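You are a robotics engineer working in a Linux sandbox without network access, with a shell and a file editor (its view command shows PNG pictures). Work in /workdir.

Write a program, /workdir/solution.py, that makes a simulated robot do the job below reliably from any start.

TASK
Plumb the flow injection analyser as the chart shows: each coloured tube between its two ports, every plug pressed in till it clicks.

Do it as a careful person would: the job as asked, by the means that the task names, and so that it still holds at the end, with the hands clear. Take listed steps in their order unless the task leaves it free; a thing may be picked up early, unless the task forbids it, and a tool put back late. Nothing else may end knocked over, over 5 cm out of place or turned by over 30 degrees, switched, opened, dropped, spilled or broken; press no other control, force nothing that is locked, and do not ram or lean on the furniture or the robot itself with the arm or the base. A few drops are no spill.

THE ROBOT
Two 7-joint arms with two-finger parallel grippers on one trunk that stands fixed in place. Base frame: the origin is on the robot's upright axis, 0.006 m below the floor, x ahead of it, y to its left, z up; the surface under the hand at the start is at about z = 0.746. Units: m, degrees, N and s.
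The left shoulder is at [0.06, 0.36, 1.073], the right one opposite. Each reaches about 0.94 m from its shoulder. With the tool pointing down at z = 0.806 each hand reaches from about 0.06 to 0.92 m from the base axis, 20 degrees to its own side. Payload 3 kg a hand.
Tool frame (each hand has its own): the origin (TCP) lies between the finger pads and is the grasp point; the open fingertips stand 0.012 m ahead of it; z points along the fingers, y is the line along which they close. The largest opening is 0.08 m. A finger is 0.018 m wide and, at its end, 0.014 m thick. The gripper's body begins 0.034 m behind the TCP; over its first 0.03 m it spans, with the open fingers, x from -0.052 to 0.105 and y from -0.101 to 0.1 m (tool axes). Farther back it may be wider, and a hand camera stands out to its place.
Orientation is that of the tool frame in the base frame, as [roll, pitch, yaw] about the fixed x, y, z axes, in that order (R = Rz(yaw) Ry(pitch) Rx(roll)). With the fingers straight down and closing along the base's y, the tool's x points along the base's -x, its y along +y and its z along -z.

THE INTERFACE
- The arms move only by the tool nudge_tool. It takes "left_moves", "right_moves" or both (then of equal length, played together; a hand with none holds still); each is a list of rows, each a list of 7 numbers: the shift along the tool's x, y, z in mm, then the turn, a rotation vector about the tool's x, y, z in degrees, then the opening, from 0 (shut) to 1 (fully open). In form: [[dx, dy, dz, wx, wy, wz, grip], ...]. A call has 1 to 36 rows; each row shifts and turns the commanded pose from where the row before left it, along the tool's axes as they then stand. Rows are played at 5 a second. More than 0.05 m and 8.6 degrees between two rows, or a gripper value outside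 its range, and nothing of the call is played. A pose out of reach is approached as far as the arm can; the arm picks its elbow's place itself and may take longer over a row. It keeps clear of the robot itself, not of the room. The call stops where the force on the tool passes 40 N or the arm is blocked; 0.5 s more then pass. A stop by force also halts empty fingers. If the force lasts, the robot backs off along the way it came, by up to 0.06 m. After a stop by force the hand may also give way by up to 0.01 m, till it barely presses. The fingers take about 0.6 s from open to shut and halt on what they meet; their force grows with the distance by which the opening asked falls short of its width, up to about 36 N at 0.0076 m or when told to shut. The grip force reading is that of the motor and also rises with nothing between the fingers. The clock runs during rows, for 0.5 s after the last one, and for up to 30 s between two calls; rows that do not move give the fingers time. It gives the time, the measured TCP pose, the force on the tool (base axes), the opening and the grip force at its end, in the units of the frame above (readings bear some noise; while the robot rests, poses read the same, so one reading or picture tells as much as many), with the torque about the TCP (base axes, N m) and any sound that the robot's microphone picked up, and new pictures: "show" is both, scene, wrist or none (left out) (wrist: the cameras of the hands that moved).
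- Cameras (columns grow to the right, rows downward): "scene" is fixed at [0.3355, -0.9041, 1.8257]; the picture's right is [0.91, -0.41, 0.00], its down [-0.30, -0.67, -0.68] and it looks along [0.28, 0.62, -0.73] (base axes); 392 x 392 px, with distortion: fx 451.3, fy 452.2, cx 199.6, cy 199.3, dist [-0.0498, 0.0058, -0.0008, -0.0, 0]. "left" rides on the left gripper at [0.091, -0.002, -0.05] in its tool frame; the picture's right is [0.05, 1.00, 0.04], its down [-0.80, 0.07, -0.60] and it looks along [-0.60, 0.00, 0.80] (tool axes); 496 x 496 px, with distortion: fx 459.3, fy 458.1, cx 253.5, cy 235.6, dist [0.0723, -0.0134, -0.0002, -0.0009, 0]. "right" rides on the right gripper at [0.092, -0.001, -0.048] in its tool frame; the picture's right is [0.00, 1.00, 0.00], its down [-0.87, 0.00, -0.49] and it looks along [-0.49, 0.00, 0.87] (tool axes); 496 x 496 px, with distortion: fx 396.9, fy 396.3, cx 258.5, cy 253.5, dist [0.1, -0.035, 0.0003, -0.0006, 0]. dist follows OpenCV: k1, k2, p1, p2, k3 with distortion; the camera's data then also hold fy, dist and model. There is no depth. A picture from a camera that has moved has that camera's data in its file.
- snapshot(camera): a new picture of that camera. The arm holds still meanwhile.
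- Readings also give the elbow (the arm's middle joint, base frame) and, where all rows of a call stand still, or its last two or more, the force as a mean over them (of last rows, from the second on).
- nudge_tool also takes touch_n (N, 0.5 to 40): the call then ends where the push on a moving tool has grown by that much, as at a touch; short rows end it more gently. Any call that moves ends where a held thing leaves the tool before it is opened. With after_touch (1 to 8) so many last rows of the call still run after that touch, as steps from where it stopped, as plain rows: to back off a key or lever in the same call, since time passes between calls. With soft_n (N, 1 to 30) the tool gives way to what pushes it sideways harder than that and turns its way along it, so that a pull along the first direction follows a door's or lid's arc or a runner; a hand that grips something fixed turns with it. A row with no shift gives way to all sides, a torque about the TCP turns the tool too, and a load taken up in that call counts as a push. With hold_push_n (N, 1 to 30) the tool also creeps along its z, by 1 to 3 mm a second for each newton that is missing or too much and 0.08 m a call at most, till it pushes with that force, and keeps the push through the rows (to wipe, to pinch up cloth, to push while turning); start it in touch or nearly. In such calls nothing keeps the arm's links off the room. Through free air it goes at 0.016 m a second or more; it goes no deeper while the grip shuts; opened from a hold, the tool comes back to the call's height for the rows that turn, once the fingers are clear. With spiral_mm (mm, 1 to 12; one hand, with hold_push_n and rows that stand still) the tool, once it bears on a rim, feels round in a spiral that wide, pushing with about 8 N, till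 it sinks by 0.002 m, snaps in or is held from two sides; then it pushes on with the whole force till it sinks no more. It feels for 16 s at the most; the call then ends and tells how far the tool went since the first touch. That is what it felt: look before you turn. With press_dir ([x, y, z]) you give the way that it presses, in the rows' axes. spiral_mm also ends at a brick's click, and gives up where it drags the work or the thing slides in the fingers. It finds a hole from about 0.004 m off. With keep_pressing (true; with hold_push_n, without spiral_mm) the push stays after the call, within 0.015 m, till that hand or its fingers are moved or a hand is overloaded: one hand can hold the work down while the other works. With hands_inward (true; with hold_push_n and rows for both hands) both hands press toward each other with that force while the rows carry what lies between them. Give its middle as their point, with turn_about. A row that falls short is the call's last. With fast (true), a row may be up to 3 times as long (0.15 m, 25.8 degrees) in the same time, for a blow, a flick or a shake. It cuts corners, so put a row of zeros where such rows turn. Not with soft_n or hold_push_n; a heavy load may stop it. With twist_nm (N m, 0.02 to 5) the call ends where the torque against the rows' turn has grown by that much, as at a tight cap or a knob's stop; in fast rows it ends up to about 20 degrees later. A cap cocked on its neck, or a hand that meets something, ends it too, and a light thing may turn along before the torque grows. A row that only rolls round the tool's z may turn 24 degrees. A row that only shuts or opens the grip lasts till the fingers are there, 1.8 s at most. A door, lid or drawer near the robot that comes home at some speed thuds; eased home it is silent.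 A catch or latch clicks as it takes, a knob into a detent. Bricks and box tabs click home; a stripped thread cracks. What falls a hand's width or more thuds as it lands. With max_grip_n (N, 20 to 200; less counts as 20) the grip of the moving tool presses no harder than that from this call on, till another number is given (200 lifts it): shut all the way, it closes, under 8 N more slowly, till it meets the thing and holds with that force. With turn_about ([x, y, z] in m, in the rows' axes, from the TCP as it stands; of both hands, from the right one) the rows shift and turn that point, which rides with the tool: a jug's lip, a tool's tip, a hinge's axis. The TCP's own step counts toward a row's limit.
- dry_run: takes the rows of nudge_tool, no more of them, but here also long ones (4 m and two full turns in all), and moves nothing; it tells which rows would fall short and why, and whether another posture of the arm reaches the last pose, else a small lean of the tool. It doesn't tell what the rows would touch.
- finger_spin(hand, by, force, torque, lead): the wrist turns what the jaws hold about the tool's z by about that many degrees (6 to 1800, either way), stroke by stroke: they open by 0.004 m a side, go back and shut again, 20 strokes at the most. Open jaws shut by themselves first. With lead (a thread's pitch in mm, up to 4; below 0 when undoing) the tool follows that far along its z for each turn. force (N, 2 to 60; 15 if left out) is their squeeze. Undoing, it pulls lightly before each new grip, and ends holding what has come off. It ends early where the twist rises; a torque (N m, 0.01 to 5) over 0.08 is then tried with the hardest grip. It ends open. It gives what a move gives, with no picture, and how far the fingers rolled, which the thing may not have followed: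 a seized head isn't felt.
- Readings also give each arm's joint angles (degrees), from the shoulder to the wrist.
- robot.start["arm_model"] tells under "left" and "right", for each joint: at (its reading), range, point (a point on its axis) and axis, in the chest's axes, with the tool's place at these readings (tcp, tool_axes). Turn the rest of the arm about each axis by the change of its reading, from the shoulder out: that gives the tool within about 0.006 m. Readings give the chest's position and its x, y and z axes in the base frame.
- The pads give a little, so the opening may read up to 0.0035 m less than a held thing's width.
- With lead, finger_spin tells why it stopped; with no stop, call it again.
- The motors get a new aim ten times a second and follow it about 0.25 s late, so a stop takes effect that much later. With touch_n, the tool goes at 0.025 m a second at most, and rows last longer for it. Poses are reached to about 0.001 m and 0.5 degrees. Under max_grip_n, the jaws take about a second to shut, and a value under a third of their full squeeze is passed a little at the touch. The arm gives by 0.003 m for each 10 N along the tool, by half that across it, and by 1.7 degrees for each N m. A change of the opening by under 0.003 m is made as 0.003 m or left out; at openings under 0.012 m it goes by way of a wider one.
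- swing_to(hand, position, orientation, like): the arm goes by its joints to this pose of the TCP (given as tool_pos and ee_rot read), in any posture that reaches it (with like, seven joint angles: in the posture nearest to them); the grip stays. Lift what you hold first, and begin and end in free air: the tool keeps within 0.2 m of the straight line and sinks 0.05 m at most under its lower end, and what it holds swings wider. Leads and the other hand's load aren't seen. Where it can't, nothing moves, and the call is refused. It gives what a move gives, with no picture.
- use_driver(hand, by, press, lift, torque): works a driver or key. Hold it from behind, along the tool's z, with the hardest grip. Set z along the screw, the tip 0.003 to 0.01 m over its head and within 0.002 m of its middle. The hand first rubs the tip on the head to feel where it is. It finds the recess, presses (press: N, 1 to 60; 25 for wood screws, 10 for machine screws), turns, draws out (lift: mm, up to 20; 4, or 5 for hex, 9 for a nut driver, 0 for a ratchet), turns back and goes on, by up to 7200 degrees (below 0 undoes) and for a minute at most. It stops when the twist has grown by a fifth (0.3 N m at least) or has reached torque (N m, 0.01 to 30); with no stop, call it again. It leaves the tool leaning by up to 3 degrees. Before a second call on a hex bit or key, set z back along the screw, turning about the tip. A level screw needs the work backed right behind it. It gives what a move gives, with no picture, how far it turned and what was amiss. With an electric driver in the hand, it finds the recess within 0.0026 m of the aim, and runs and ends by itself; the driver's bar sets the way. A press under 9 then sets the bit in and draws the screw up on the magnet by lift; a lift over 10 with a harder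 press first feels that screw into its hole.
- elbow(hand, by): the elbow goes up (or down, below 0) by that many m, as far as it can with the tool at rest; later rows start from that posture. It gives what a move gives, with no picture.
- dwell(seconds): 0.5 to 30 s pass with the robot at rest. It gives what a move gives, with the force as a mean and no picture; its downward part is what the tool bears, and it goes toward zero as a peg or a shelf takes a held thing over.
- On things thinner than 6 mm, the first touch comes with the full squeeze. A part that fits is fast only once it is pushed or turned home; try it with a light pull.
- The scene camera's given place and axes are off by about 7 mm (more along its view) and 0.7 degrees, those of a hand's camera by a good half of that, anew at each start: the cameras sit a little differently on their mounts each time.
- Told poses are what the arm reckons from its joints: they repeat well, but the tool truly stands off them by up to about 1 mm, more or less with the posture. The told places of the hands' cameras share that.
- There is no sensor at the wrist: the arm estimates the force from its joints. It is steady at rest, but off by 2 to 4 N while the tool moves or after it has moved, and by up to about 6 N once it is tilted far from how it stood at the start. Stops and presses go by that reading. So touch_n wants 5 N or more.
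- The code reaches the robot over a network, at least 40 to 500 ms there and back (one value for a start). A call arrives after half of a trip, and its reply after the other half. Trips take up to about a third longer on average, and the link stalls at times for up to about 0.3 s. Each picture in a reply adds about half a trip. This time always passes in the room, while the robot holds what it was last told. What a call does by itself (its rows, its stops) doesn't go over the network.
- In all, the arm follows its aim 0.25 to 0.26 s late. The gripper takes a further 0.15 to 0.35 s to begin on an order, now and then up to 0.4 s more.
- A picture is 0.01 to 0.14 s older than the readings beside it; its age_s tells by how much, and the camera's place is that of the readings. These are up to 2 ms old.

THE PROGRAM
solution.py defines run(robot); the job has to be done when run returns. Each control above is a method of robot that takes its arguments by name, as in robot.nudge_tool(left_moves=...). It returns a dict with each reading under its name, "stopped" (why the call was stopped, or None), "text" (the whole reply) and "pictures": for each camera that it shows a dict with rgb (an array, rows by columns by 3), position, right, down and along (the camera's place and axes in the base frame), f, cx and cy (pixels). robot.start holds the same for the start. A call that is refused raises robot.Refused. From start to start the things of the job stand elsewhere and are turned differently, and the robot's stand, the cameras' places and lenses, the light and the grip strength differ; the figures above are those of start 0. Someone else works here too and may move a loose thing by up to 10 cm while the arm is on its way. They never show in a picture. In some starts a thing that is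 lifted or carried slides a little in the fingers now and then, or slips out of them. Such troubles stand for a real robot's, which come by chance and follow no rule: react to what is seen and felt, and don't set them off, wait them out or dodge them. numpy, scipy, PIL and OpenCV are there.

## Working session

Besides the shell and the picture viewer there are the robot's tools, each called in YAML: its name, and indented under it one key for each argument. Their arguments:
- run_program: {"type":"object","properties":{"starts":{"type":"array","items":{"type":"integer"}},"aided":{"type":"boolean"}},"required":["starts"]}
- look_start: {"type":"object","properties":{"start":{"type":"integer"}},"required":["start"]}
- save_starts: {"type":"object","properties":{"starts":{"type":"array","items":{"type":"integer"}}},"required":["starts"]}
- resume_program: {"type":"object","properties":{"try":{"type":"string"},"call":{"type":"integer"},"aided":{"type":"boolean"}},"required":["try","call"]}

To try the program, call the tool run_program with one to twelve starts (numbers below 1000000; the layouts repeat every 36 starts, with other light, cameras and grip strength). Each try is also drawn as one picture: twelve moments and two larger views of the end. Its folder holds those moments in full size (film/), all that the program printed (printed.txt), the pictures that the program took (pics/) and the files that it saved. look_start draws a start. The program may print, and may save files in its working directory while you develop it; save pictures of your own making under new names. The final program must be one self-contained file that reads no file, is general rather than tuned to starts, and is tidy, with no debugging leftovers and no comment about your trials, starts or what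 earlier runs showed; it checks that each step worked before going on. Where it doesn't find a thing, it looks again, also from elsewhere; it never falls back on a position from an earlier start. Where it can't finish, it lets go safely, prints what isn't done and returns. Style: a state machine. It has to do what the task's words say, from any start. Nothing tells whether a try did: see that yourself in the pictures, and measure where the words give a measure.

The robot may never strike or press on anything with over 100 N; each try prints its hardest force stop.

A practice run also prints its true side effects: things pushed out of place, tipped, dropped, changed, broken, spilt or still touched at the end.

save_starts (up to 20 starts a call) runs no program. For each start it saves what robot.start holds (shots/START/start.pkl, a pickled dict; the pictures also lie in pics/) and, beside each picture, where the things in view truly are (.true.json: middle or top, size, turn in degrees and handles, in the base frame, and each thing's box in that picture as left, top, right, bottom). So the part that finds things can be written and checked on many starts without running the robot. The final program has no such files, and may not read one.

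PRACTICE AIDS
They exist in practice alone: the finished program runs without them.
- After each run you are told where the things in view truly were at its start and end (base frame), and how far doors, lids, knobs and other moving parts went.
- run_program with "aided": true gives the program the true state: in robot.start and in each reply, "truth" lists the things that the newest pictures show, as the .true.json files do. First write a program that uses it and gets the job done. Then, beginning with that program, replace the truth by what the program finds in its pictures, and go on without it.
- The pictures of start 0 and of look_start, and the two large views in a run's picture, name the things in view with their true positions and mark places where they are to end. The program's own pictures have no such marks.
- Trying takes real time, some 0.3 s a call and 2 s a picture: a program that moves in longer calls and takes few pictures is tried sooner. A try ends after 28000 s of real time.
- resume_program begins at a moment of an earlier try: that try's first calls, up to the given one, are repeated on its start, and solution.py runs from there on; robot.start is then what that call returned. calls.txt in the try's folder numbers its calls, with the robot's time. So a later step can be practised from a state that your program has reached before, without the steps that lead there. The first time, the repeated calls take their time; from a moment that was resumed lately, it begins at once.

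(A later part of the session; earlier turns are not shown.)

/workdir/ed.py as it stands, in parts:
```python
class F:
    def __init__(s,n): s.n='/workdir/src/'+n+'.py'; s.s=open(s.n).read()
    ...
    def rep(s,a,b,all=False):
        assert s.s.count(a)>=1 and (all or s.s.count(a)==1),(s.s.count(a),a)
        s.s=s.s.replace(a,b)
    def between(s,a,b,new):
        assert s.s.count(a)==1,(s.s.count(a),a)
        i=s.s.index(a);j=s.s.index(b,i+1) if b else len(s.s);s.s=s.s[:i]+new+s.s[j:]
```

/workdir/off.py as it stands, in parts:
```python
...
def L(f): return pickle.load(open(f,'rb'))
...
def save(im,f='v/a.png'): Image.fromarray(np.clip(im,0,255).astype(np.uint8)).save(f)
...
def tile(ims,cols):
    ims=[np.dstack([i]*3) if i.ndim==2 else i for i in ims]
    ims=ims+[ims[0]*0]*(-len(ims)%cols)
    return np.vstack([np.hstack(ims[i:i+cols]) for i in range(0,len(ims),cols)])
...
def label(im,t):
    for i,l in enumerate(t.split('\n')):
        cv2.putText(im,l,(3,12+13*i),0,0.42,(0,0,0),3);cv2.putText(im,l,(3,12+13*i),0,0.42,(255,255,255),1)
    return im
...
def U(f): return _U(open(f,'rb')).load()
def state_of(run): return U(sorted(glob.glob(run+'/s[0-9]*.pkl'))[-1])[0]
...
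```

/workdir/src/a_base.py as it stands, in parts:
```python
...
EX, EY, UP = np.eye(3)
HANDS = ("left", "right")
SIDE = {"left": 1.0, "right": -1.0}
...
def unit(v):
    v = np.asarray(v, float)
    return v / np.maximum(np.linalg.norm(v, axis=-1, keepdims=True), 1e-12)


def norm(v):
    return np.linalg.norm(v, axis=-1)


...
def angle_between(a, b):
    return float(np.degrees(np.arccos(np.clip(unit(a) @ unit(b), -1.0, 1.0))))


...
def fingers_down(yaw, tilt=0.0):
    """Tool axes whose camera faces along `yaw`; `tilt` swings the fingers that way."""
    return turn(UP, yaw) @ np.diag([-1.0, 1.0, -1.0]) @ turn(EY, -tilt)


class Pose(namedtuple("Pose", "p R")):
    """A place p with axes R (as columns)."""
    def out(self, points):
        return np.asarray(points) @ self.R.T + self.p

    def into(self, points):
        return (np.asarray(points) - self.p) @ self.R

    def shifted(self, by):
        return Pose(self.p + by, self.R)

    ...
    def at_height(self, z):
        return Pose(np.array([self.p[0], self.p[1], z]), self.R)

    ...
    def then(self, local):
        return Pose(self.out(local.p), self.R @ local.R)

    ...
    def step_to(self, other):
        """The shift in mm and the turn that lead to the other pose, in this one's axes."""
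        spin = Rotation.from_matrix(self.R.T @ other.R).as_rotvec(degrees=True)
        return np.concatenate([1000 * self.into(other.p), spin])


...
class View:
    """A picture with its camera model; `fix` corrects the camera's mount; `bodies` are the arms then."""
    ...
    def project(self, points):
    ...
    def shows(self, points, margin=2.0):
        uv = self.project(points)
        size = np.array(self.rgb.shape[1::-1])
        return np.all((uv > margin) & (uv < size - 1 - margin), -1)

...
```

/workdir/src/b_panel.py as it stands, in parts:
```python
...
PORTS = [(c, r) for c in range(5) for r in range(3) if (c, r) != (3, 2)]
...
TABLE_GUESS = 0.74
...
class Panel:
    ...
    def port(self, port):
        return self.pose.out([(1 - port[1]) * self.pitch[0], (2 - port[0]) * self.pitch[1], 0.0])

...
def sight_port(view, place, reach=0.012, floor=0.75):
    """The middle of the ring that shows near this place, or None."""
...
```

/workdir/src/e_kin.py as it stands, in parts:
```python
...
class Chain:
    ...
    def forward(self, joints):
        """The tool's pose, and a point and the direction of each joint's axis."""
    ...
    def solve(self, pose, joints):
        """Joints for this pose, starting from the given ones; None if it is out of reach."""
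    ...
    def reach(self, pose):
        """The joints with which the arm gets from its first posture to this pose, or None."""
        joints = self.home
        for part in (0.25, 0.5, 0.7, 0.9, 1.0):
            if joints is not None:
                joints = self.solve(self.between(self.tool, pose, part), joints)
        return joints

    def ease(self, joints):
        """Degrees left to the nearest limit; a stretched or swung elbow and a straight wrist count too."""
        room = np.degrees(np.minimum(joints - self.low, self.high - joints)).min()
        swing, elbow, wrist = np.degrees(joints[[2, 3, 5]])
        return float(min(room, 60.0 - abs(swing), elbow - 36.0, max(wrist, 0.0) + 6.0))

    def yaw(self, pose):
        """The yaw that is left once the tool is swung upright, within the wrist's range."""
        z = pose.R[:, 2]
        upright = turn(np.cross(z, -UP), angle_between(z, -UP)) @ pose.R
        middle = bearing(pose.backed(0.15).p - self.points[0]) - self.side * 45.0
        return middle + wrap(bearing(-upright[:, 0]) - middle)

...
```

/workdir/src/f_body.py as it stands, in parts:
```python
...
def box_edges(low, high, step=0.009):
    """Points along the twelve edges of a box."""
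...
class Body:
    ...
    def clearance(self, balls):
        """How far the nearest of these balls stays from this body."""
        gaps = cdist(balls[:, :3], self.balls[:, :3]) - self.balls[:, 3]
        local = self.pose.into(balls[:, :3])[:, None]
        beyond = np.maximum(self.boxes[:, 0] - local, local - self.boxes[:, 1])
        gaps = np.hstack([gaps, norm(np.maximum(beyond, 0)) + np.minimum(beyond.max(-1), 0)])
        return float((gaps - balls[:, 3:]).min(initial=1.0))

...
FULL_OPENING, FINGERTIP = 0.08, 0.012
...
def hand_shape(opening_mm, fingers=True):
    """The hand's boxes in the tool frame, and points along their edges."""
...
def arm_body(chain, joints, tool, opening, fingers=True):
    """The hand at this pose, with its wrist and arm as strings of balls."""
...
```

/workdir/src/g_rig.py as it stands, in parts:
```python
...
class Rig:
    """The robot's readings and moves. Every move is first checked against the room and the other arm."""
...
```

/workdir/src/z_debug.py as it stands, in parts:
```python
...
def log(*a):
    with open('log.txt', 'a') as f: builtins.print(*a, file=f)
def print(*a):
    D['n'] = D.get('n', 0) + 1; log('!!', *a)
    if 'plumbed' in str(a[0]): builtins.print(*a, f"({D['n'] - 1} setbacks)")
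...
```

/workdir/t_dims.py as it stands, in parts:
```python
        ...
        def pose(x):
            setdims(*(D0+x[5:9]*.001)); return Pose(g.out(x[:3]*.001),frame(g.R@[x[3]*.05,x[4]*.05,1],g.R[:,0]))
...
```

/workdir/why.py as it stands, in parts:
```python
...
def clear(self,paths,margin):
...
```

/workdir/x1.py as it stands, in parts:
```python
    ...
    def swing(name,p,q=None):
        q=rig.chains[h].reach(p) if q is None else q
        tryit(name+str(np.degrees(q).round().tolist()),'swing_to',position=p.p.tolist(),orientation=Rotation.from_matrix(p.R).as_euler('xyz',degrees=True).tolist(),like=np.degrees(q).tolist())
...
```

View /workdir/v/a.png

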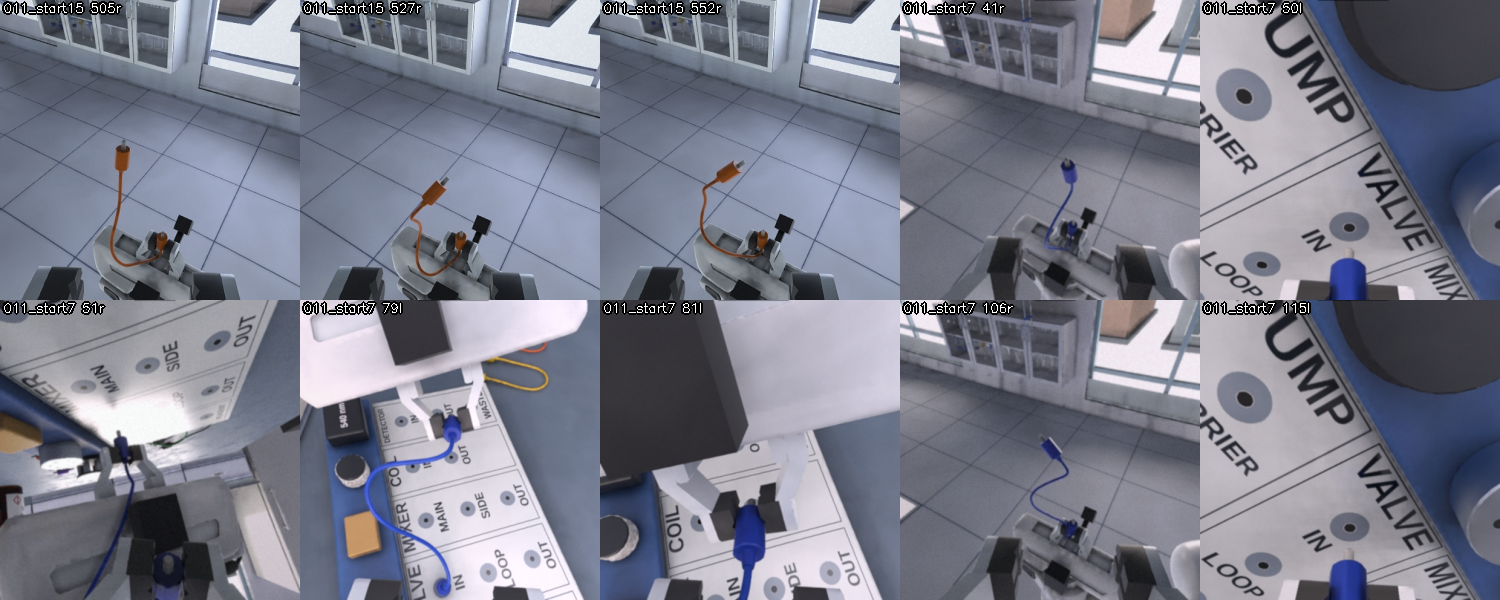

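```bash
cd /workdir && grep -E "anchor|line_up" runs/011_start0/log.txt | tail -62 | awk '/line_up/{printf "\n%s %s: ",$2,$6;next}{gsub(/ +anchor/,"");printf "%s",$0}' | head -12; python - <<'E'
from off import *
ims=[]
for s,ns in ((0,(531,532,675,676)),(15,(355,356,933,934)),(7,(631+1,633))):
    st=state_of(f'runs/011_start{s}');P=st['panel']
    for n in ns:
        v=U(f'runs/011_start{s}/v{n:04d}.pkl');im=v.rgb.copy();o=[]
        for p in PORTS:
            c=P.port(p)
            if not v.shows(c): continue
            cv2.circle(im,tuple(v.project(c).round().astype(int).tolist()),2,(0,255,0),-1)
            for fl in (.95,.9,.85,.8,.7,.6,.5):
                q=sight_port(v,c,0.015,fl)
                if q is not None: o.append(f'{p}:{fl} {(1000*(q-c))[:2].round(1)}');break
        print(s,n,o)
        ims.append(label(cv2.resize(im,(300,300),interpolation=cv2.INTER_AREA),f'{s} {n}'))
save(tile(ims,5))
E
```

```text
 [-0.06  0.34  0.  ] [0.19 0.15 0.  ]
orange 360:  [-0.04  0.17  0.  ] None
purple 505:  [-0.05  0.37  0.  ] [-0.12 -0.42  0.  ]
purple 530:  [-0.27  0.17  0.  ] [-0.35  0.13  0.  ]
purple 541:  [-0.33  0.51  0.  ] [-0.36  0.15  0.  ]
purple 561:  None [3.42 0.84 0.  ]
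purple 573:  None [3.4  0.76 0.  ]
purple 593:  None [3.34 1.04 0.  ]
purple 605:  None [3.31 0.93 0.  ]
purple 620:  None [3.38 0.92 0.  ]
purple 631:  None [3.25 0.96 0.  ]
black 674:  None None
0 531 ['(4, 0):0.85 [ 0.3 -0.2]', '(4, 1):0.9 [ 0.3 -0.5]']
0 532 ['(3, 0):0.9 [ 0.3 -0.3]', '(3, 1):0.7 [ 0.2 -0.1]', '(4, 0):0.7 [ 0.2 -0.1]', '(4, 1):0.9 [ 0.3 -0.1]', '(4, 2):0.9 [ 0.4 -0.2]']
0 675 ['(4, 0):0.6 [-5.1 -0.8]', '(4, 1):0.9 [-4.2 -0. ]', '(4, 2):0.85 [-4.1  0.7]']
0 676 ['(3, 1):0.7 [-3.4  0.2]', '(4, 0):0.7 [-4.8  0.6]', '(4, 1):0.95 [-4.3  0.4]', '(4, 2):0.95 [-3.8  1. ]']
15 355 ['(0, 2):0.7 [-0.6 -9.2]', '(1, 2):0.85 [0.1 0.5]']
15 356 ['(0, 1):0.5 [ 1.4 -0.7]', '(1, 1):0.6 [ 1.9 -2.4]', '(2, 2):0.95 [ 1.4 -1. ]']
15 933 ['(2, 0):0.95 [ 3.7 -2.6]', '(3, 0):0.9 [ 5.  -2.1]', '(3, 1):0.8 [ 7.1 -4.4]', '(4, 0):0.9 [ 6.5 -1.9]']
15 934 ['(2, 0):0.95 [ 2.1 -2.1]', '(2, 1):0.5 [ 1.9 -2.8]', '(3, 0):0.95 [ 3.6 -2. ]', '(3, 1):0.5 [ 4.  -2.1]', '(4, 0):0.6 [ 4.6 -2.8]', '(4, 1):0.5 [ 5.3 -1.3]', '(4, 2):0.7 [ 5.4 -4.7]']
7 632 ['(1, 2):0.6 [-1.1 -3.4]', '(2, 1):0.7 [-0.4 -2.6]', '(2, 2):0.9 [ 0. -3.]']
7 633 ['(0, 1):0.6 [ -2.7 -12.4]', '(1, 0):0.5 [-0.9 -0.9]', '(1, 1):0.6 [-1.3 -1.8]', '(2, 0):0.8 [ 1.8 -3.7]', '(2, 1):0.6 [-0.5 -1.8]', '(2, 2):0.6 [-2.7 10.2]', '(3, 1):0.85 [ 1.3 -3. ]']
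```

View /workdir/v/a.png

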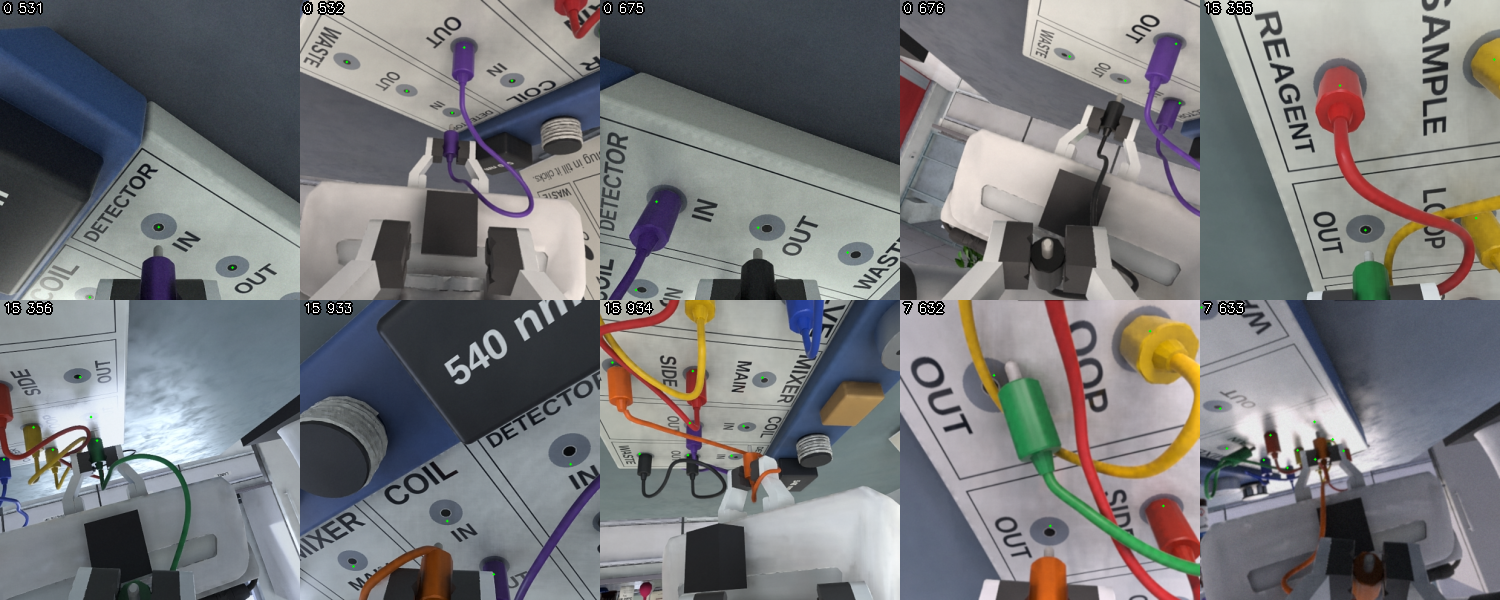

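```bash
cd /workdir && python - <<'E'
from off import *
for s in (0,3,7,15,20,22):
    run=f'runs/011_start{s}';st=state_of(run);P=st['panel'];last={}
    done={}
    for l in open(run+'/log.txt'):
        if l.startswith('==') and ' release ' in l: done.setdefault(l.split()[1],[]).append(int(l.split()[5]))
    for f in sorted(glob.glob(run+'/v*.pkl')):
        v=U(f)
        if v.n>650: break
        for t in v.truth or []:
            c=t['name'].split()[0]
            if t['name'].endswith('tube') and 'corners' in t and len(done.get(c,[]))>1 and v.n>done[c][-1] and c in('blue','yellow','red','green'):
                C=P.pose.into(np.array(t['corners']))*1000; m=P.pose.into(np.array(t['centre']))*1000
                if c not in last or norm(last[c]-m)>7:
                    last[c]=m; print(s,v.n,c,'mid',m.round().astype(int),'top',round(1000*(t['top_z']-P.z)),C.round().astype(int).tolist())
E
```

```text
0 102 blue mid [54 96 66] top 101 [[36, 102, 71], [49, 68, 42], [82, 97, 86], [48, 135, 26]]
0 129 blue mid [57 97 55] top 75 [[39, 97, 56], [49, 68, 42], [84, 110, 67], [48, 135, 26]]
0 183 yellow mid [ 7 93 64] top 95 [[-11, 101, 63], [1, 67, 45], [35, 93, 87], [0, 137, 27]]
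0 264 red mid [-29  67  52] top 77 [[-49, 136, 27], [0, -1, 27], [0, -1, 27], [-48, 137, 39]]
0 292 yellow mid [13 94 55] top 75 [[-5, 100, 54], [2, 67, 45], [44, 100, 67], [0, 137, 27]]
0 292 red mid [-36  66  36] top 48 [[-49, 136, 27], [0, -1, 27], [0, -1, 27], [-49, 136, 27]]
0 333 green mid [ 1 40 60] top 89 [[-49, 68, 26], [49, 0, 26], [50, 1, 41], [-19, 70, 59]]
3 163 blue mid [15 83 43] top 54 [[-21, 79, 43], [-3, 49, 54], [46, 66, 25], [46, 131, 25]]
3 191 blue mid [14 83 34] top 45 [[-20, 79, 23], [-1, 46, 36], [46, 66, 25], [46, 131, 25]]
3 237 yellow mid [ 12 101  51] top 69 [[0, 131, 41], [-1, 65, 37], [1, 65, 48], [34, 117, 53]]
3 310 red mid [-21  66  58] top 85 [[-47, 130, 25], [0, 0, 25], [1, 1, 40], [-47, 130, 25]]
3 338 red mid [-19  65  39] top 50 [[-47, 130, 25], [0, 0, 25], [0, 0, 25], [-47, 130, 25]]
3 354 red mid [-20  65  46] top 60 [[-47, 130, 25], [0, 0, 25], [0, 0, 25], [-47, 130, 36]]
3 391 green mid [ 6 45 56] top 83 [[-47, 66, 25], [47, -1, 37], [47, -1, 41], [-47, 66, 25]]
3 622 green mid [ 4 50 50] top 70 [[-47, 66, 25], [46, 1, 29], [46, 1, 26], [-12, 75, 53]]
7 195 blue mid [33 82 42] top 67 [[11, 105, 47], [42, 42, 25], [48, 43, 15], [43, 136, 25]]
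7 223 blue mid [37 82 26] top 42 [[16, 107, 13], [42, 45, 33], [63, 48, 15], [43, 136, 25]]
7 284 yellow mid [-24  82  46] top 61 [[-4, 138, 33], [-46, 51, 57], [-8, 47, 56], [-3, 137, 37]]
7 363 yellow mid [-25  80  38] top 50 [[-3, 135, 26], [-48, 48, 40], [-10, 44, 50], [-3, 135, 26]]
7 397 red mid [-31  71  50] top 71 [[-51, 135, 25], [-12, 5, 48], [-2, 2, 25], [-48, 135, 41]]
7 424 yellow mid [-24  80  31] top 44 [[-3, 135, 26], [-43, 45, 22], [-12, 43, 41], [-3, 135, 26]]
7 424 red mid [-31  71  41] top 62 [[-51, 135, 25], [-10, 5, 45], [-2, 2, 25], [-49, 134, 41]]
7 558 yellow mid [-30  81  21] top 42 [[-48, 94, 9], [-47, 50, 4], [-15, 50, 34], [-7, 132, 26]]
7 604 green mid [31  5 28] top 45 [[-37, 43, 22], [-37, 40, 24], [61, -14, 32], [73, 9, 38]]
15 103 blue mid [ 47 124  51] top 75 [[46, 66, 27], [46, 66, 23], [69, 155, 72], [43, 160, 69]]
15 171 yellow mid [-16  73  46] top 63 [[1, 129, 23], [-36, 42, 59], [3, 41, 58], [1, 129, 23]]
15 268 red mid [-23  64  57] top 84 [[-45, 129, 23], [1, 0, 23], [2, 1, 34], [-45, 129, 23]]
15 307 yellow mid [-13  72  32] top 50 [[1, 129, 23], [-28, 36, 28], [0, 38, 49], [1, 129, 23]]
15 307 red mid [-21  63  29] top 41 [[-45, 129, 23], [1, 0, 23], [1, 0, 23], [-45, 129, 23]]
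15 337 red mid [-24  63  38] top 46 [[-45, 129, 23], [1, 0, 23], [1, 0, 23], [-45, 129, 35]]
15 355 red mid [-25  62  29] top 41 [[-45, 129, 23], [1, 0, 23], [1, 0, 23], [-45, 129, 35]]
20 145 blue mid [ 56 112  60] top 94 [[48, 135, 25], [47, 67, 40], [49, 68, 25], [75, 125, 93]]
20 212 blue mid [ 63 115  53] top 75 [[48, 68, 40], [49, 68, 36], [95, 125, 73], [70, 140, 69]]
20 228 yellow mid [-8 76 53] top 75 [[-1, 134, 25], [-19, 44, 72], [11, 46, 69], [-1, 134, 25]]
20 311 yellow mid [-2 68 48] top 64 [[0, 134, 25], [-5, 24, 62], [14, 31, 61], [0, 134, 25]]
20 326 yellow mid [-2 68 41] top 48 [[0, 134, 25], [-4, 22, 45], [15, 29, 48], [0, 134, 25]]
20 326 red mid [-9 68 51] top 77 [[-48, 135, 25], [0, 0, 30], [7, 5, 42], [-48, 135, 25]]
20 388 red mid [-10  69  44] top 63 [[-48, 135, 25], [0, 0, 30], [7, 6, 42], [-48, 135, 25]]
20 431 green mid [-23 114  79] top 138 [[-47, 155, 133], [-48, 67, 33], [-3, 108, 54], [1, 134, 89]]
20 448 green mid [-20 126  26] top 47 [[-40, 183, -11], [-47, 65, 33], [-47, 65, 33], [4, 152, 27]]
20 472 green mid [-315 -224  -38] top -31 [[-357, -268, -37], [-297, -251, -44], [-281, -208, -37], [-335, -155, -34]]
22 152 blue mid [63 89 59] top 86 [[48, 136, 27], [48, 69, 27], [88, 72, 86], [48, 136, 27]]
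22 339 yellow mid [-1 81 58] top 77 [[-2, 138, 32], [-12, 53, 75], [23, 56, 75], [-2, 138, 32]]
```

```bash
cd /workdir && cp -r src old/src_011 2>/dev/null; cat ed.py; grep -h "left the tool" runs/011*/log.txt | cut -c1-200; grep -l "left the tool" runs/011*/log.txt; grep -h "fell short" -B4 runs/011*/log.txt | grep '^#' | cut -c1-420 | head -3; grep -h "Refused\|refused" runs/011*/log.txt | head -3; python - <<'E'
from off import *
class R: start=L('shots/0/start.pkl')
rig=Rig(R);c=rig.chains['left']
print(np.degrees([c.low,c.high,c.home]).round()); print(c.points,c.axes.round(2))
# deviation of the tool in a same-pose swing
for pose in (Pose(np.array([.5,.2,1.1]),fingers_down(-40)),Pose(np.array([.7,0,.92]),fingers_down(-90)),Pose(np.array([.47,.03,1.0]),fingers_down(-62,107)),Pose(np.array([.65,.1,.92]),fingers_down(-90,44))):
    q0=c.reach(pose);o=[]
    for sg in(1,-1):
        q=q0.copy()
        for k in range(1,61):
            t,p,a=c.forward(q);J=np.vstack([np.cross(a,t.p-p).T,a.T]);n=np.linalg.svd(J)[2][-1];n*=sg*np.sign(n[2]-n[0])/np.abs(n).max()
            q=q+n*np.radians(1)
            if k%15==0:
                m=c.forward((q+q0)/2)[0];o.append(f'{sg*k}:{1000*norm(m.p-pose.p):.0f}mm/el{1000*norm(c.forward(q)[1][3]-c.forward(q0)[1][3]):.0f}')
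    print(np.degrees(q0).round(),*o)
E
```

```text
class F:
    def __init__(s,n): s.n='/workdir/src/'+n+'.py'; s.s=open(s.n).read()
    def __enter__(s): return s
    def __exit__(s,t,*a):
        if t is None: open(s.n,'w').write(s.s)
    def rep(s,a,b,all=False):
        assert s.s.count(a)>=1 and (all or s.s.count(a)==1),(s.s.count(a),a)
        s.s=s.s.replace(a,b)
    def between(s,a,b,new):
        assert s.s.count(a)==1,(s.s.count(a),a)
        i=s.s.index(a);j=s.s.index(b,i+1) if b else len(s.s);s.s=s.s[:i]+new+s.s[j:]
#185 t=357.2 [643s] nudge_tool 10  ['stopped in row 8 (left hand): the held thing left the tool; the commanded pose is now the measured one']
!! yellow, change_hands: stopped in row 8 (left hand): the held thing left the tool; the commanded pose is now the measured one
runs/011_start22/log.txt
#688 t=1217.9 [2454s] nudge_tool 10  ['left hand out of reach, approached as far as the arm can: row 7 (row 7: the arm would meet the other arm; short by 0.009 m and 0.0 degrees)', 'stops so far: 3']
#288 t=479.3 [980s] nudge_tool 9  ['left hand out of reach, approached as far as the arm can: row 7 (row 7: the arm would meet the other arm; short by 0.009 m and 0.0 degrees)']
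#566 t=1027.8 [2403s] nudge_tool 9  ['heard: pop']
!! green, put_down: refused: row 18 steps farther than a row can; nothing moved
[[-164.  -99. -164.    6. -164.  -33. -209.]
 [ 164.   99.  164.  174.  164.  179.  119.]
 [  16.   -6.    5.  119.    1.   67.   21.]]
[[0.0599 0.3598 1.0731]
 [0.0599 0.3598 1.0731]
 [0.0287 0.3688 1.3874]
 [0.1052 0.3393 1.3959]
 [0.4651 0.2018 1.3194]
 [0.4651 0.2018 1.3194]
 [0.5474 0.1707 1.2124]] [[ 0.    0.   -1.  ]
 [ 0.28  0.96  0.  ]
 [ 0.1  -0.03 -0.99]
 [ 0.36  0.93  0.01]
 [-0.86  0.33  0.4 ]
 [ 0.35  0.93  0.  ]
 [-0.   -0.    1.  ]]
[ 16. -15.   4. 131.   1.  64. -21.] 15:1mm/el21 30:4mm/el46 45:13mm/el79 60:31mm/el130 -15:1mm/el21 -30:4mm/el43 -45:11mm/el71 -60:24mm/el110
[ 20.  43.  13.  78. -10.  60. -56.] 15:3mm/el33 30:15mm/el69 45:38mm/el108 60:73mm/el148 -15:3mm/el31 -30:12mm/el63 -45:30mm/el95 -60:57mm/el131
[  40.   11.  -14.  154.  147.   95. -169.] 15:1mm/el16 30:3mm/el32 45:8mm/el50 60:17mm/el75 -15:1mm/el18 -30:4mm/el40 -45:14mm/el76 -60:40mm/el144
[   5.   26.   13.  112.   57.   45. -117.] 15:3mm/el31 30:14mm/el71 45:35mm/el117 60:59mm/el157 -15:2mm/el28 -30:9mm/el56 -45:22mm/el88 -60:44mm/el127
```

```bash
cd /workdir && python - <<'E'
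from ed import F
with F('e_kin') as f:
    f.rep('''    def __init__(self, model, chest, side):
        self.side = side
''','''    def __init__(self, model, chest, side, camera):
        self.side, self.camera = side, camera
''')
    f.between('    def solve(','    def ease(','''    def solve(self, pose, joints, tidy=False):
        """The nearest joints for this pose, as the robot picks them; None if it is out of reach."""
        for done in range(20):
            tool, points, axes = self.forward(joints)
            spin = pose.R @ tool.R.T
            miss = np.concatenate([pose.p - tool.p, 0.15 * (spin - spin.T)[[2, 0, 1], [1, 2, 0]]])
            if done and norm(miss) < 0.001:
                return joints if np.trace(spin) > 2 else None
            J = np.vstack([np.cross(axes, tool.p - points).T, 0.3 * axes.T])
            inverse = J.T @ np.linalg.inv(J @ J.T + 1e-4 * np.eye(6))
            drift = (0.5 + tidy) * (np.clip(joints, self.low + 0.15, self.high - 0.15) - joints)
            drift[2] += tidy * (np.radians(UPRIGHT_ELBOW) - joints[2])
            step = inverse @ miss + (drift - inverse @ J @ drift) * (done < 1)
            joints = np.clip(joints + step / max(1.0, np.abs(step).max() / 0.4), self.low, self.high)
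        return None

    def reach(self, pose):
        """The joints for this pose with the elbow upright, or None."""
        joints = self.home
        for stop in self.way(self.tool, pose, (0.25, 0.5, 0.7, 0.9, 1.0, 1.0)):
            if joints is not None:
                joints = self.solve(stop, joints, tidy=True)
        return joints

''')
    f.between('    def between(',None,'''    def way(self, a, b, parts):
        """Poses at these parts of the way from a to b; the wrist goes round the way that it can."""
        parts = np.reshape(parts, (-1, 1))
        z = unit(a.R[:, 2] + (b.R[:, 2] - a.R[:, 2]) * parts)
        yaws = self.yaw(a) * (1 - parts) + self.yaw(b) * parts
        swings = Rotation.from_rotvec(unit(np.cross(-UP, z)) * np.arccos(np.clip(-z[:, 2:], -1, 1)))
        axes = (swings * Rotation.from_rotvec(UP * yaws, degrees=True)).as_matrix() @ fingers_down(0)
        return list(map(Pose, a.p + (b.p - a.p) * parts, axes))


''')
    f.rep('''arms


class Chain''','''arms

UPRIGHT_ELBOW = 8.0  # the third joint's angle in the posture that all plans assume


class Chain''')
with F('f_body') as f:
    f.rep('def hand_shape(opening_mm, fingers=True):','def hand_shape(opening_mm, camera_mm, fingers):')
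    f.rep('[(70, -23, -92), (113, 23, -45)],  # camera','np.add(camera_mm, [(-21, -21, -44), (22, 21, 3)]),  # camera')
    f.rep('hand_shape(round(1000 * opening), fingers)','hand_shape(round(1000 * opening), tuple(1000 * chain.camera.p), fingers)')
    f.rep('''        self.hull = np.vstack([np.column_stack([edges, np.zeros(len(edges))]), self.balls])
''','''        self.hull = np.vstack([np.column_stack([edges, np.zeros(len(edges))]), self.balls])
        places, radii = self.hull[:, :3], self.hull[:, 3:]
        self.low, self.high = (places - radii).min(0, initial=9.0), (places + radii).max(0, initial=-9.0)
''')
    f.between('    def clearance(','    def hides','''    def clearance(self, balls):
        """How far the nearest of these balls stays from this body, up to FAR_APART."""
        reach = balls[:, 3:] + FAR_APART
        balls = balls[np.all((balls[:, :3] + reach > self.low) & (balls[:, :3] - reach < self.high), axis=1)]
        gaps = cdist(balls[:, :3], self.balls[:, :3]) - self.balls[:, 3]
        local = self.pose.into(balls[:, :3])[:, None]
        beyond = np.maximum(self.boxes[:, 0] - local, local - self.boxes[:, 1])
        gaps = np.hstack([gaps, norm(np.maximum(beyond, 0)) + np.minimum(beyond.max(-1), 0)])
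        return float((gaps - balls[:, 3:]).min(initial=FAR_APART))

    def gap(self, other):
        if max(*(self.low - other.high), *(other.low - self.high)) > FAR_APART:
            return FAR_APART
        return min(self.clearance(other.hull), other.clearance(self.hull))

''')
    f.rep('''solids


def box''','''solids

FAR_APART = 0.03


def box''')
E
cat t_gap.py
```

```text
from off import *
def nums(s): return np.array([float(x) for x in re.findall(r'-?\d+\.?\d*',s)])
rows=[]
for run in sorted(glob.glob('runs/'+sys.argv[1])):
    rig=state_of(run)['rig'];last={}
    for blk in open(run+'/log.txt').read().split('\n#'):
        ls=[l for l in blk.split('\n') if ' yaw ' in l]
        for l in ls: last['left' if l[5]=='l' else 'right']=(np.radians(nums(l.split('q[')[1].split(']')[0])),nums(l.split(']')[0]))
        if len(last)<2 or not ls: continue
        B=[arm_body(rig.chains[h],q,Pose(p,rig.chains[h].forward(q)[0].R),.02,False) for h in HANDS for q,p in [last[h]]]
        g=cdist(B[0].balls[:,:3],B[1].balls[:,:3])-B[0].balls[:,3:]-B[1].balls[:,3]
        head=blk.split('\n')[0]
        rows.append((round(g.min()*1000),np.unravel_index(g.argmin(),g.shape),run[9:],head.split()[0],'other arm' in head,round(1000*B[0].gap(B[1]))))
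        if 'its limit' in head: print(run,head.split()[0],{n:[round(1000*b.gap(t)) for b in B] for n,t in rig.room.items()},B[0].gap(B[1]))
print([(r[0],*map(int,r[1]),*r[2:]) for r in rows if r[4]])
seen=set()
for r in sorted(rows,key=lambda r:r[0]):
    k=(r[2],int(r[3])//60)
    if k not in seen and len(seen)<10: seen.add(k);print(r[0],*map(int,r[1]),*r[2:],end=' | ')
```

```bash
cd /workdir && cat > t_gap.py <<'E'
from off import *
def nums(s): return np.array([float(x) for x in re.findall(r'-?\d+\.?\d*',s)])
rows=[]
for run in sorted(glob.glob('runs/'+sys.argv[1])):
    rig=state_of(run)['rig'];last={}
    for h in HANDS:
        if hasattr(rig,'mounts'): rig.chains[h].camera=rig.mounts[h]
    for blk in open(run+'/log.txt').read().split('\n#'):
        ls=[l for l in blk.split('\n') if ' yaw ' in l]
        for l in ls: last['left' if l[5]=='l' else 'right']=(np.radians(nums(l.split('q[')[1].split(']')[0])),nums(l.split(']')[0]))
        if len(last)<2 or not ls: continue
        B=[arm_body(rig.chains[h],q,Pose(p,rig.chains[h].forward(q)[0].R),.02,False) for h in HANDS for q,p in [last[h]]]
        d=cdist(B[0].balls[:,:3],B[1].balls[:,:3]);g=d-B[0].balls[:,3:]-B[1].balls[:,3]
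        head=blk.split('\n')[0]
        w=min(g[5:8,:8].min(),g[:8,5:8].min())
        rows.append((round(w*1000),round(1000*g[5:8,5:8].min()),round(1000*g[:5,:5].min()),round(1000*g.min()),tuple(map(int,np.unravel_index(g.argmin(),g.shape))),run[14:],head.split()[0],'other arm' in head))
for r in rows:
    if r[-1] or r[5:7]==('7','#566'): print(r)
print();seen=set()
for r in sorted(rows,key=lambda r:r[0]):
    k=(r[5],int(r[6])//30)
    if k not in seen and len(seen)<14: seen.add(k);print(r)
E
python t_gap.py '011*'
```

```text
(46, 46, 94, 46, (5, 6), '20', '667', True)
(46, 46, 94, 46, (5, 6), '20', '668', True)
(58, 58, 114, 58, (5, 6), '20', '688', True)
(54, 54, 109, 54, (5, 6), '20', '693', True)
(54, 55, 74, 54, (5, 3), '3', '288', True)
(43, 48, 65, 43, (5, 3), '3', '293', True)

(9, 30, 30, 9, (5, 3), '0', '583', False)
(13, 36, 44, 13, (5, 3), '7', '498', False)
(19, 44, 45, 19, (3, 5), '7', '150', False)
(20, 47, 45, 20, (3, 5), '7', '147', False)
(20, 20, 52, 20, (5, 5), '7', '193', False)
(22, 50, 45, 22, (5, 3), '20', '313', False)
(25, 25, 74, 25, (5, 5), '20', '143', False)
(25, 25, 85, 25, (5, 5), '22', '337', False)
(25, 41, 49, 25, (5, 3), '7', '511', False)
(29, 29, 64, 29, (5, 5), '15', '266', False)
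(29, 29, 75, -6, (10, 5), '22', '326', False)
(30, 40, 54, 30, (5, 3), '0', '566', False)
(31, 31, 110, 31, (5, 5), '0', '525', False)
(31, 31, 96, 31, (5, 5), '7', '900', False)
```

```bash
cd /workdir && cat >> t_gap.py <<'E'
E
python - <<'E'
from off import *
def nums(s): return np.array([float(x) for x in re.findall(r'-?\d+\.?\d*',s)])
for s,ns in((20,('667','688','693','313')),(3,('288','293')),(7,('566','150')),(0,('583',))):
    run=f'runs/011_start{s}';rig=state_of(run)['rig'];last={}
    for h in HANDS: rig.chains[h].camera=rig.mounts[h]
    for blk in open(run+'/log.txt').read().split('\n#'):
        ls=[l for l in blk.split('\n') if ' yaw ' in l]
        for l in ls: last['left' if l[5]=='l' else 'right']=(np.radians(nums(l.split('q[')[1].split(']')[0])),nums(l.split(']')[0]))
        if blk.split()[0] in ns:
            B=[arm_body(rig.chains[h],q,Pose(p,rig.chains[h].forward(q)[0].R),.02) for h in HANDS for q,p in [last[h]]]
            parts=[[(f'x{i}',np.column_stack([b.pose.out(box_edges(*x)),0*box_edges(*x)[:,0]])) for i,x in enumerate(b.boxes)]+[(f'b{i}',x[None]) for i,x in enumerate(b.balls)] for b in B]
            G=sorted((round(1000*(cdist(p[:,:3],q[:,:3])-p[:,3:]-q[:,3]).min()),a,c) for a,p in parts[0] for c,q in parts[1])
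            print(s,blk.split()[0],G[:5],[np.degrees(last[h][0]).round().astype(int).tolist() for h in HANDS])
E
grep -A3 -E '^#56[4-8] ' runs/011_start7/log.txt | cut -c1-170 | head -20
```

```text
20 313 [(15, 'x7', 'b2'), (20, 'x7', 'b3'), (22, 'b5', 'b3'), (22, 'x7', 'b1'), (24, 'x1', 'b5')] [[54, 38, -30, 93, 52, 43, -74], [-11, 51, 38, 91, -42, 54, -67]]
20 667 [(35, 'x7', 'b6'), (46, 'b5', 'b6'), (47, 'x6', 'b6'), (50, 'x1', 'b5'), (52, 'b5', 'b7')] [[21, 55, 21, 68, 8, 33, -46], [-158, -46, 162, 87, 17, 49, -128]]
20 688 [(47, 'x7', 'b6'), (58, 'b5', 'b6'), (58, 'x6', 'b6'), (61, 'x1', 'b5'), (65, 'b5', 'b7')] [[18, 51, 22, 74, 9, 31, -48], [-153, -45, 157, 88, 20, 50, -130]]
20 693 [(40, 'x7', 'b6'), (54, 'b5', 'b6'), (55, 'b11', 'b16'), (55, 'b5', 'b7'), (55, 'b5', 'b8')] [[18, 51, 22, 74, 8, 32, -48], [-140, -51, 139, 87, 37, 55, -138]]
3 288 [(36, 'x7', 'b6'), (44, 'x7', 'b2'), (45, 'x7', 'b1'), (52, 'x7', 'b3'), (53, 'x0', 'b5')] [[13, 27, 16, 109, 15, 29, -55], [22, 44, 0, 91, 0, 45, -94]]
3 293 [(30, 'x7', 'b6'), (34, 'x7', 'b2'), (35, 'x7', 'b1'), (42, 'x0', 'b5'), (42, 'x7', 'b3')] [[14, 28, 16, 108, 14, 29, -55], [17, 45, 6, 91, -6, 45, -90]]
7 150 [(13, 'b2', 'x7'), (14, 'b3', 'x7'), (19, 'b3', 'b5'), (20, 'b4', 'b5'), (20, 'b5', 'x1')] [[-2, 41, 23, 101, -25, 45, -36], [52, 37, -26, 92, 52, 51, -91]]
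7 566 [(29, 'x7', 'x10'), (30, 'x6', 'x10'), (33, 'b5', 'x10'), (33, 'x2', 'x10'), (34, 'x4', 'x10')] [[-20, 27, 39, 118, 34, 23, -87], [28, 56, 3, 67, -5, 56, -131]]
0 583 [(3, 'x7', 'b2'), (8, 'x7', 'b3'), (9, 'b5', 'b3'), (11, 'b5', 'b4'), (12, 'x7', 'b1')] [[36, 32, 1, 104, 39, 24, -66], [3, 37, 16, 108, -32, 39, -65]]
#564 t=1017.0 [2357s] nudge_tool 7  
     l [0.6188 0.2185 0.9115] yaw -94 tilt 47.9 F[2.9, 0.5, 0.4] w 0.0301 g 0.0 q[-32, 35, 38, 108, 25, 66, -104] dq 27
     off [-0.  -0.3 -0.6] tip [-0.  -0.3 -0.6]
== green bring_second after call 564 t=1017.0 holds {'right': ('rear', [-0.0, -0.0, -10.0], -90)} plan (0.0, 'right', [((1, 2), 90, 0), ((2, 0), 164, 0)])
#565 t=1025.2 [2387s] nudge_tool 36  
     l [0.6692 0.2214 0.9556] yaw -70 tilt 35.5 F[0.7, -0.3, -0.3] w 0.0301 g 0.0 q[-29, 21, 40, 120, 37, 32, -93] dq 27
     r [0.7065 0.0323 0.8937] yaw 165 tilt 2.0 F[-23.3, 4.4, -2.6] w 0.0123 g 36.1 q[28, 51, 4, 67, -2, 64, -132] dq 16
#566 t=1027.8 [2403s] nudge_tool 9  ['heard: pop']
     l [0.6693 0.141  0.9254] yaw -70 tilt 35.5 F[1.1, 0.4, 0.2] w 0.0301 g 0.1 q[-20, 27, 39, 118, 34, 23, -87] dq 19
     r [0.7289 0.0224 0.8401] yaw 164 tilt 2.2 F[-0.7, -1.3, 2.0] w 0.0126 g 36.1 q[28, 56, 3, 67, -5, 56, -131] dq 17
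!! green, bring_second: an arm fell short
--
#567 t=1029.6 [2411s] dwell 0 {'seconds': 1.0} 
#568 t=1030.5 [2415s] nudge_tool 1  
     l [0.6693 0.1412 0.9257] yaw -70 tilt 35.5 F[1.0, 0.5, 0.2] w 0.0301 g 0.0 q[-20, 27, 39, 118, 34, 23, -87] dq 19
#569 t=1033.1 [2426s] nudge_tool 9  
     l [0.6538 0.1854 0.9904] yaw -70 tilt 35.6 F[1.3, -0.2, 0.2] w 0.0301 g 0.0 q[-28, 15, 42, 122, 39, 33, -90] dq 30
```

```bash
cd /workdir && cat > src/g_rig.py <<'E'
# ---------------------------------------------------------------- the robot


class Setback(Exception):
    """A step did not go as planned; the state machine takes stock and goes on."""


FAST, STEADY, SLOW, CREEP = 0.04, 0.018, 0.008, 0.001  # metres a row
SHUT, AJAR, WIDE = 0.0, 0.021, 0.03  # openings round a plug
TURN_A_ROW, ROWS_A_CALL = 8.0, 36
DRIFT = np.radians(12)  # how far a joint may stray from the planned posture

# Where the hands are, and how their arms stand there.
Stance = namedtuple("Stance", "poses joints")


class Rig:
    """The robot's readings and moves. Every move is first checked against the room and the other arm."""

    def __init__(self, robot):
        self.robot = robot
        self.reply = start = robot.start
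        chest = Pose(np.array(start["chest position"]), np.array(start["chest axes"]).T)
        self.fixes = {hand: np.zeros(6) for hand in HANDS}
        self.chains = {}
        for hand in HANDS:
            camera = self.pose(hand).inverse().then(View(start["pictures"][hand], hand, self.fixes[hand]).eye)
            self.chains[hand] = Chain(start["arm_model"][hand], chest, SIDE[hand], camera)
        self.asked = {hand: min(self.width(hand), FULL_OPENING) for hand in HANDS}
        self.floor, self.room = TABLE_GUESS, {}
        self.clicks = 0
        self.chance = np.random.default_rng(0)

    # ------------------------------------------------------------ readings

    def call(self, control, **arguments):
        try:
            self.reply = getattr(self.robot, control)(**arguments)
        except self.robot.Refused as refusal:
            raise Setback(f"refused: {refusal}") from refusal
        sounds = [line for line in self.reply["text"].splitlines() if line.startswith("heard")]
        self.clicks += any("snap" in line or "click" in line for line in sounds)
        return self.reply["stopped"]

    def pose(self, hand):
        axes = Rotation.from_euler("xyz", self.reply[f"{hand}_ee_rot"], degrees=True).as_matrix()
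        return Pose(np.array(self.reply[f"{hand}_tool_pos"], float), axes)

    def joints(self, hand):
        return np.radians(self.reply[f"{hand}_joint angles"])

    def stance(self):
        return Stance(*({hand: reading(hand) for hand in HANDS} for reading in (self.pose, self.joints)))

    def width(self, hand):
        return float(self.reply[f"{hand}_width"])

    def force(self, hand):
        return np.array(self.reply[f"{hand}_ft_force"], float)

    def look(self, hand):
        bodies = [arm_body(self.chains[each], self.joints(each), self.pose(each), self.width(each)) for each in HANDS]
        return View(self.robot.snapshot(camera=hand)["pictures"][hand], hand, self.fixes[hand], bodies)

    def aimed(self, hand, target, yaw, lean, distance):
        """The tool's pose from which its camera looks at the target, leaning this far from plumb."""
        camera = self.chains[hand].camera
        R = fingers_down(yaw, lean - angle_between(camera.R[:, 2], UP))
        return Pose(np.asarray(target) - R @ (camera.p + distance * camera.R[:, 2]), R)

    # ------------------------------------------------------------ foresight

    def body(self, hand, pose, joints):
        return arm_body(self.chains[hand], joints, pose, max(self.width(hand), self.asked[hand]))

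    def gaps(self, bodies, moving):
        """The gaps between the arms, and from the moving ones to the table and each thing in the room."""
        gaps = [bodies["left"].gap(bodies["right"])] if len(bodies) == 2 else []
        for hand in moving:
            gaps.append(bodies[hand].low[2] - self.floor + 0.004)
            gaps += [bodies[hand].gap(thing) for thing in self.room.values()]
        return np.array(gaps)

    def strain(self, poses, opening=AJAR, fingers=True):
        """How awkward it is to hold one hand or both at these poses; infinite if it can't be done."""
        cost, bodies = 0.0, {}
        for hand, pose in poses.items():
            chain = self.chains[hand]
            joints = chain.reach(pose)
            if joints is None or chain.ease(joints) < 5:
                return np.inf
            cost += (max(0.0, 24 - chain.ease(joints)) / 10) ** 2
            bodies[hand] = arm_body(chain, joints, pose, opening, fingers)
        gaps = self.gaps(bodies, poses)
        if gaps.min() < 0.003:
            return np.inf
        gaps[0] -= 0.008 * (len(poses) == 2)
        return cost + float(np.sum((np.maximum(0.011 - gaps, 0) / 0.008) ** 2))

    def paths(self, poses, goals, pace):
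        """Each moving hand's pose at every row on the straight way to its goal."""
        rows = 1.0
        for hand, goal in goals.items():
            way = self.chains[hand].way(poses[hand], goal, np.linspace(0, 1, 17))
            turning = 16 * max(norm(a.step_to(b)[3:]) for a, b in zip(way, way[1:]))
            rows = max(rows, norm(goal.p - poses[hand].p) / pace, turning / TURN_A_ROW)
        # Speeding up over four rows, one period of a hanging tube, leaves it without swing.
        speed = np.convolve(np.ones(int(np.ceil(rows))), np.ones(4 if pace > SLOW else 1))
        parts = np.cumsum([0, *speed]) / speed.sum()
        return {hand: self.chains[hand].way(poses[hand], goal, parts) for hand, goal in goals.items()}

    def foresee(self, stance, goals, pace, allowed=None):
        """The stance after a straight move; None unless it keeps its margin, or as much of it as its ends do."""
        paths = self.paths(stance.poses, goals, pace)
        stances = [stance]
        for row in list(zip(*paths.values()))[1:]:
            poses, joints = map(dict, stances[-1])
            for hand, pose in zip(paths, row):
                solved = self.chains[hand].solve(pose, joints[hand])
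                if solved is None or np.abs(solved - joints[hand]).max() > 0.5:
                    return None
                poses[hand], joints[hand] = pose, solved
            if allowed and not allowed(poses):
                return None
            stances.append(Stance(poses, joints))

        def gaps(at):
            return self.gaps({hand: self.body(hand, at.poses[hand], at.joints[hand]) for hand in HANDS}, goals)

        first, last = gaps(stance), gaps(stances[-1])
        least = np.minimum(np.clip(last, 0.0, pace / 2), first) - 0.0015
        return stances[-1] if all(last >= least) and all(all(gaps(at) >= least) for at in stances[1:-1]) else None

    def settled(self, stance):
        """The same poses, with those elbows upright again that have strayed and have room to come back."""
        bodies = {hand: self.body(hand, stance.poses[hand], stance.joints[hand]) for hand in HANDS}
        joints = dict(stance.joints)
        for hand, pose in stance.poses.items():
            upright = self.chains[hand].reach(pose)
            if upright is not None and np.abs(upright - joints[hand]).max() > DRIFT:
                tidied = {**bodies, hand: self.body(hand, pose, upright)}
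                if all(self.gaps(tidied, [hand]) > np.minimum(self.gaps(bodies, [hand]) - 0.002, 0.005)):
                    bodies, joints[hand] = tidied, upright
        return Stance(stance.poses, joints)

    def varied(self, via, ends, size):
        """A random stop near this one: shifted by about `size`, and turned part way to an end or upright."""
        stop, common = {}, self.chance.normal(size=3)
        for hand, pose in via.items():
            chain = self.chains[hand]
            shift = size * (0.6 * common + self.chance.random() * (self.chance.normal(size=3) + SIDE[hand] * EY))
            others = [*(end[hand] for end in ends), Pose(pose.p, fingers_down(chain.yaw(pose)))]
            pose, = chain.way(pose, others[self.chance.integers(3)], min(1.0, 12 * size * self.chance.random()))
            stop[hand] = pose.shifted(shift).at_height(via[hand].p[2] + 0.6 * abs(shift[2]))
        return stop

    def find_way(self, vias, goals, allowed):
        """Stops near these vias through which the hands get to their goals."""
        for least in (0.0, 0.02, 0.04, 0.06, 0.09, 0.12):
            stance, stops = self.stance(), []
            for via in vias:
                for size in least + np.linspace(0, 0.1, 20):
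                    stop = self.varied(via, (stance.poses, goals), size)
                    there = self.foresee(stance, stop, FAST, allowed)
                    there = there and self.settled(there)
                    if there and via is not vias[-1]:
                        stance, stops = there, [*stops, stop]
                        break
                    if there and self.foresee(there, goals, FAST, allowed):
                        return [*stops, stop, goals]
        raise Setback("no clear way")

    # ------------------------------------------------------------ moves

    def play(self, steps, **options):
        """Sends each hand's steps as rows; gives why they were stopped, if they were."""
        moves = {f"{hand}_moves": [[*map(float, step), self.asked[hand] / FULL_OPENING] for step in rows]
                 for hand, rows in steps.items()}
        for first in range(0, max(map(len, moves.values())), ROWS_A_CALL):
            part = {name: rows[first:first + ROWS_A_CALL] for name, rows in moves.items()}
            stopped = self.call("nudge_tool", **part, **options)
            if stopped:
                return stopped
        return None

    def jaws(self, hand, opening):
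        self.asked[hand] = opening
        self.play({hand: [np.zeros(6)]})

    def shift(self, hand, by, pace, **options):
        """A short, straight and unchecked move, for work in contact."""
        count = max(1, round(norm(by) / pace))
        pose = self.pose(hand)
        return self.play({hand: [pose.step_to(pose.shifted(by / count))] * count}, **options)

    def follow(self, goals, pace, **options):
        paths = self.paths(self.stance().poses, goals, pace)
        stopped = self.play({hand: [a.step_to(b) for a, b in zip(path, path[1:])] for hand, path in paths.items()},
                            **options)
        if stopped:
            raise Setback(stopped)
        if any(norm(self.pose(hand).p - goal.p) > 0.015 for hand, goal in goals.items()):
            raise Setback("an arm fell short")

    def settle(self):
        """Brings strayed elbows back, in swings so short that the tools stay in place."""
        for hand, upright in self.settled(self.stance()).joints.items():
            pose, joints = self.pose(hand), self.joints(hand)
            angles = Rotation.from_matrix(pose.R).as_euler("xyz", degrees=True).tolist()
            swings = int(np.ceil(np.abs(upright - joints).max() / (2 * DRIFT)))
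            with contextlib.suppress(Setback):
                for like in np.degrees(np.linspace(joints, upright, swings + 1)[1:]):
                    self.call("swing_to", hand=hand, position=pose.p.tolist(), orientation=angles, like=like.tolist())

    def go(self, *choices, pace=STEADY, **options):
        """Moves straight to the first of these goals, each for one hand or both, to which the way is clear."""
        for goals in choices:
            if self.foresee(self.stance(), goals, pace):
                return self.follow(goals, pace, **options)
        raise Setback("no straight way")

    def move(self, hand, pose, pace=SLOW, **options):
        self.go({hand: pose}, pace=pace, **options)

    def travel(self, goals, height=0.0, vias=None, allowed=None):
        """Takes the hands to their goals by any clear way: near these vias, or else at least this high."""
        if vias is None:
            vias = [{hand: poses[hand].at_height(max(poses[hand].p[2], height)) for hand in goals}
                    for poses in (self.stance().poses, goals)]
        for stop in self.find_way(vias, goals, allowed):
            if any(np.abs(self.pose(hand).step_to(pose)).max() > 3 or self.asked[hand] > self.width(hand) + 0.004
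                   for hand, pose in stop.items()):
                self.follow(stop, FAST)
            self.settle()


E
```

```text
(no output)
```

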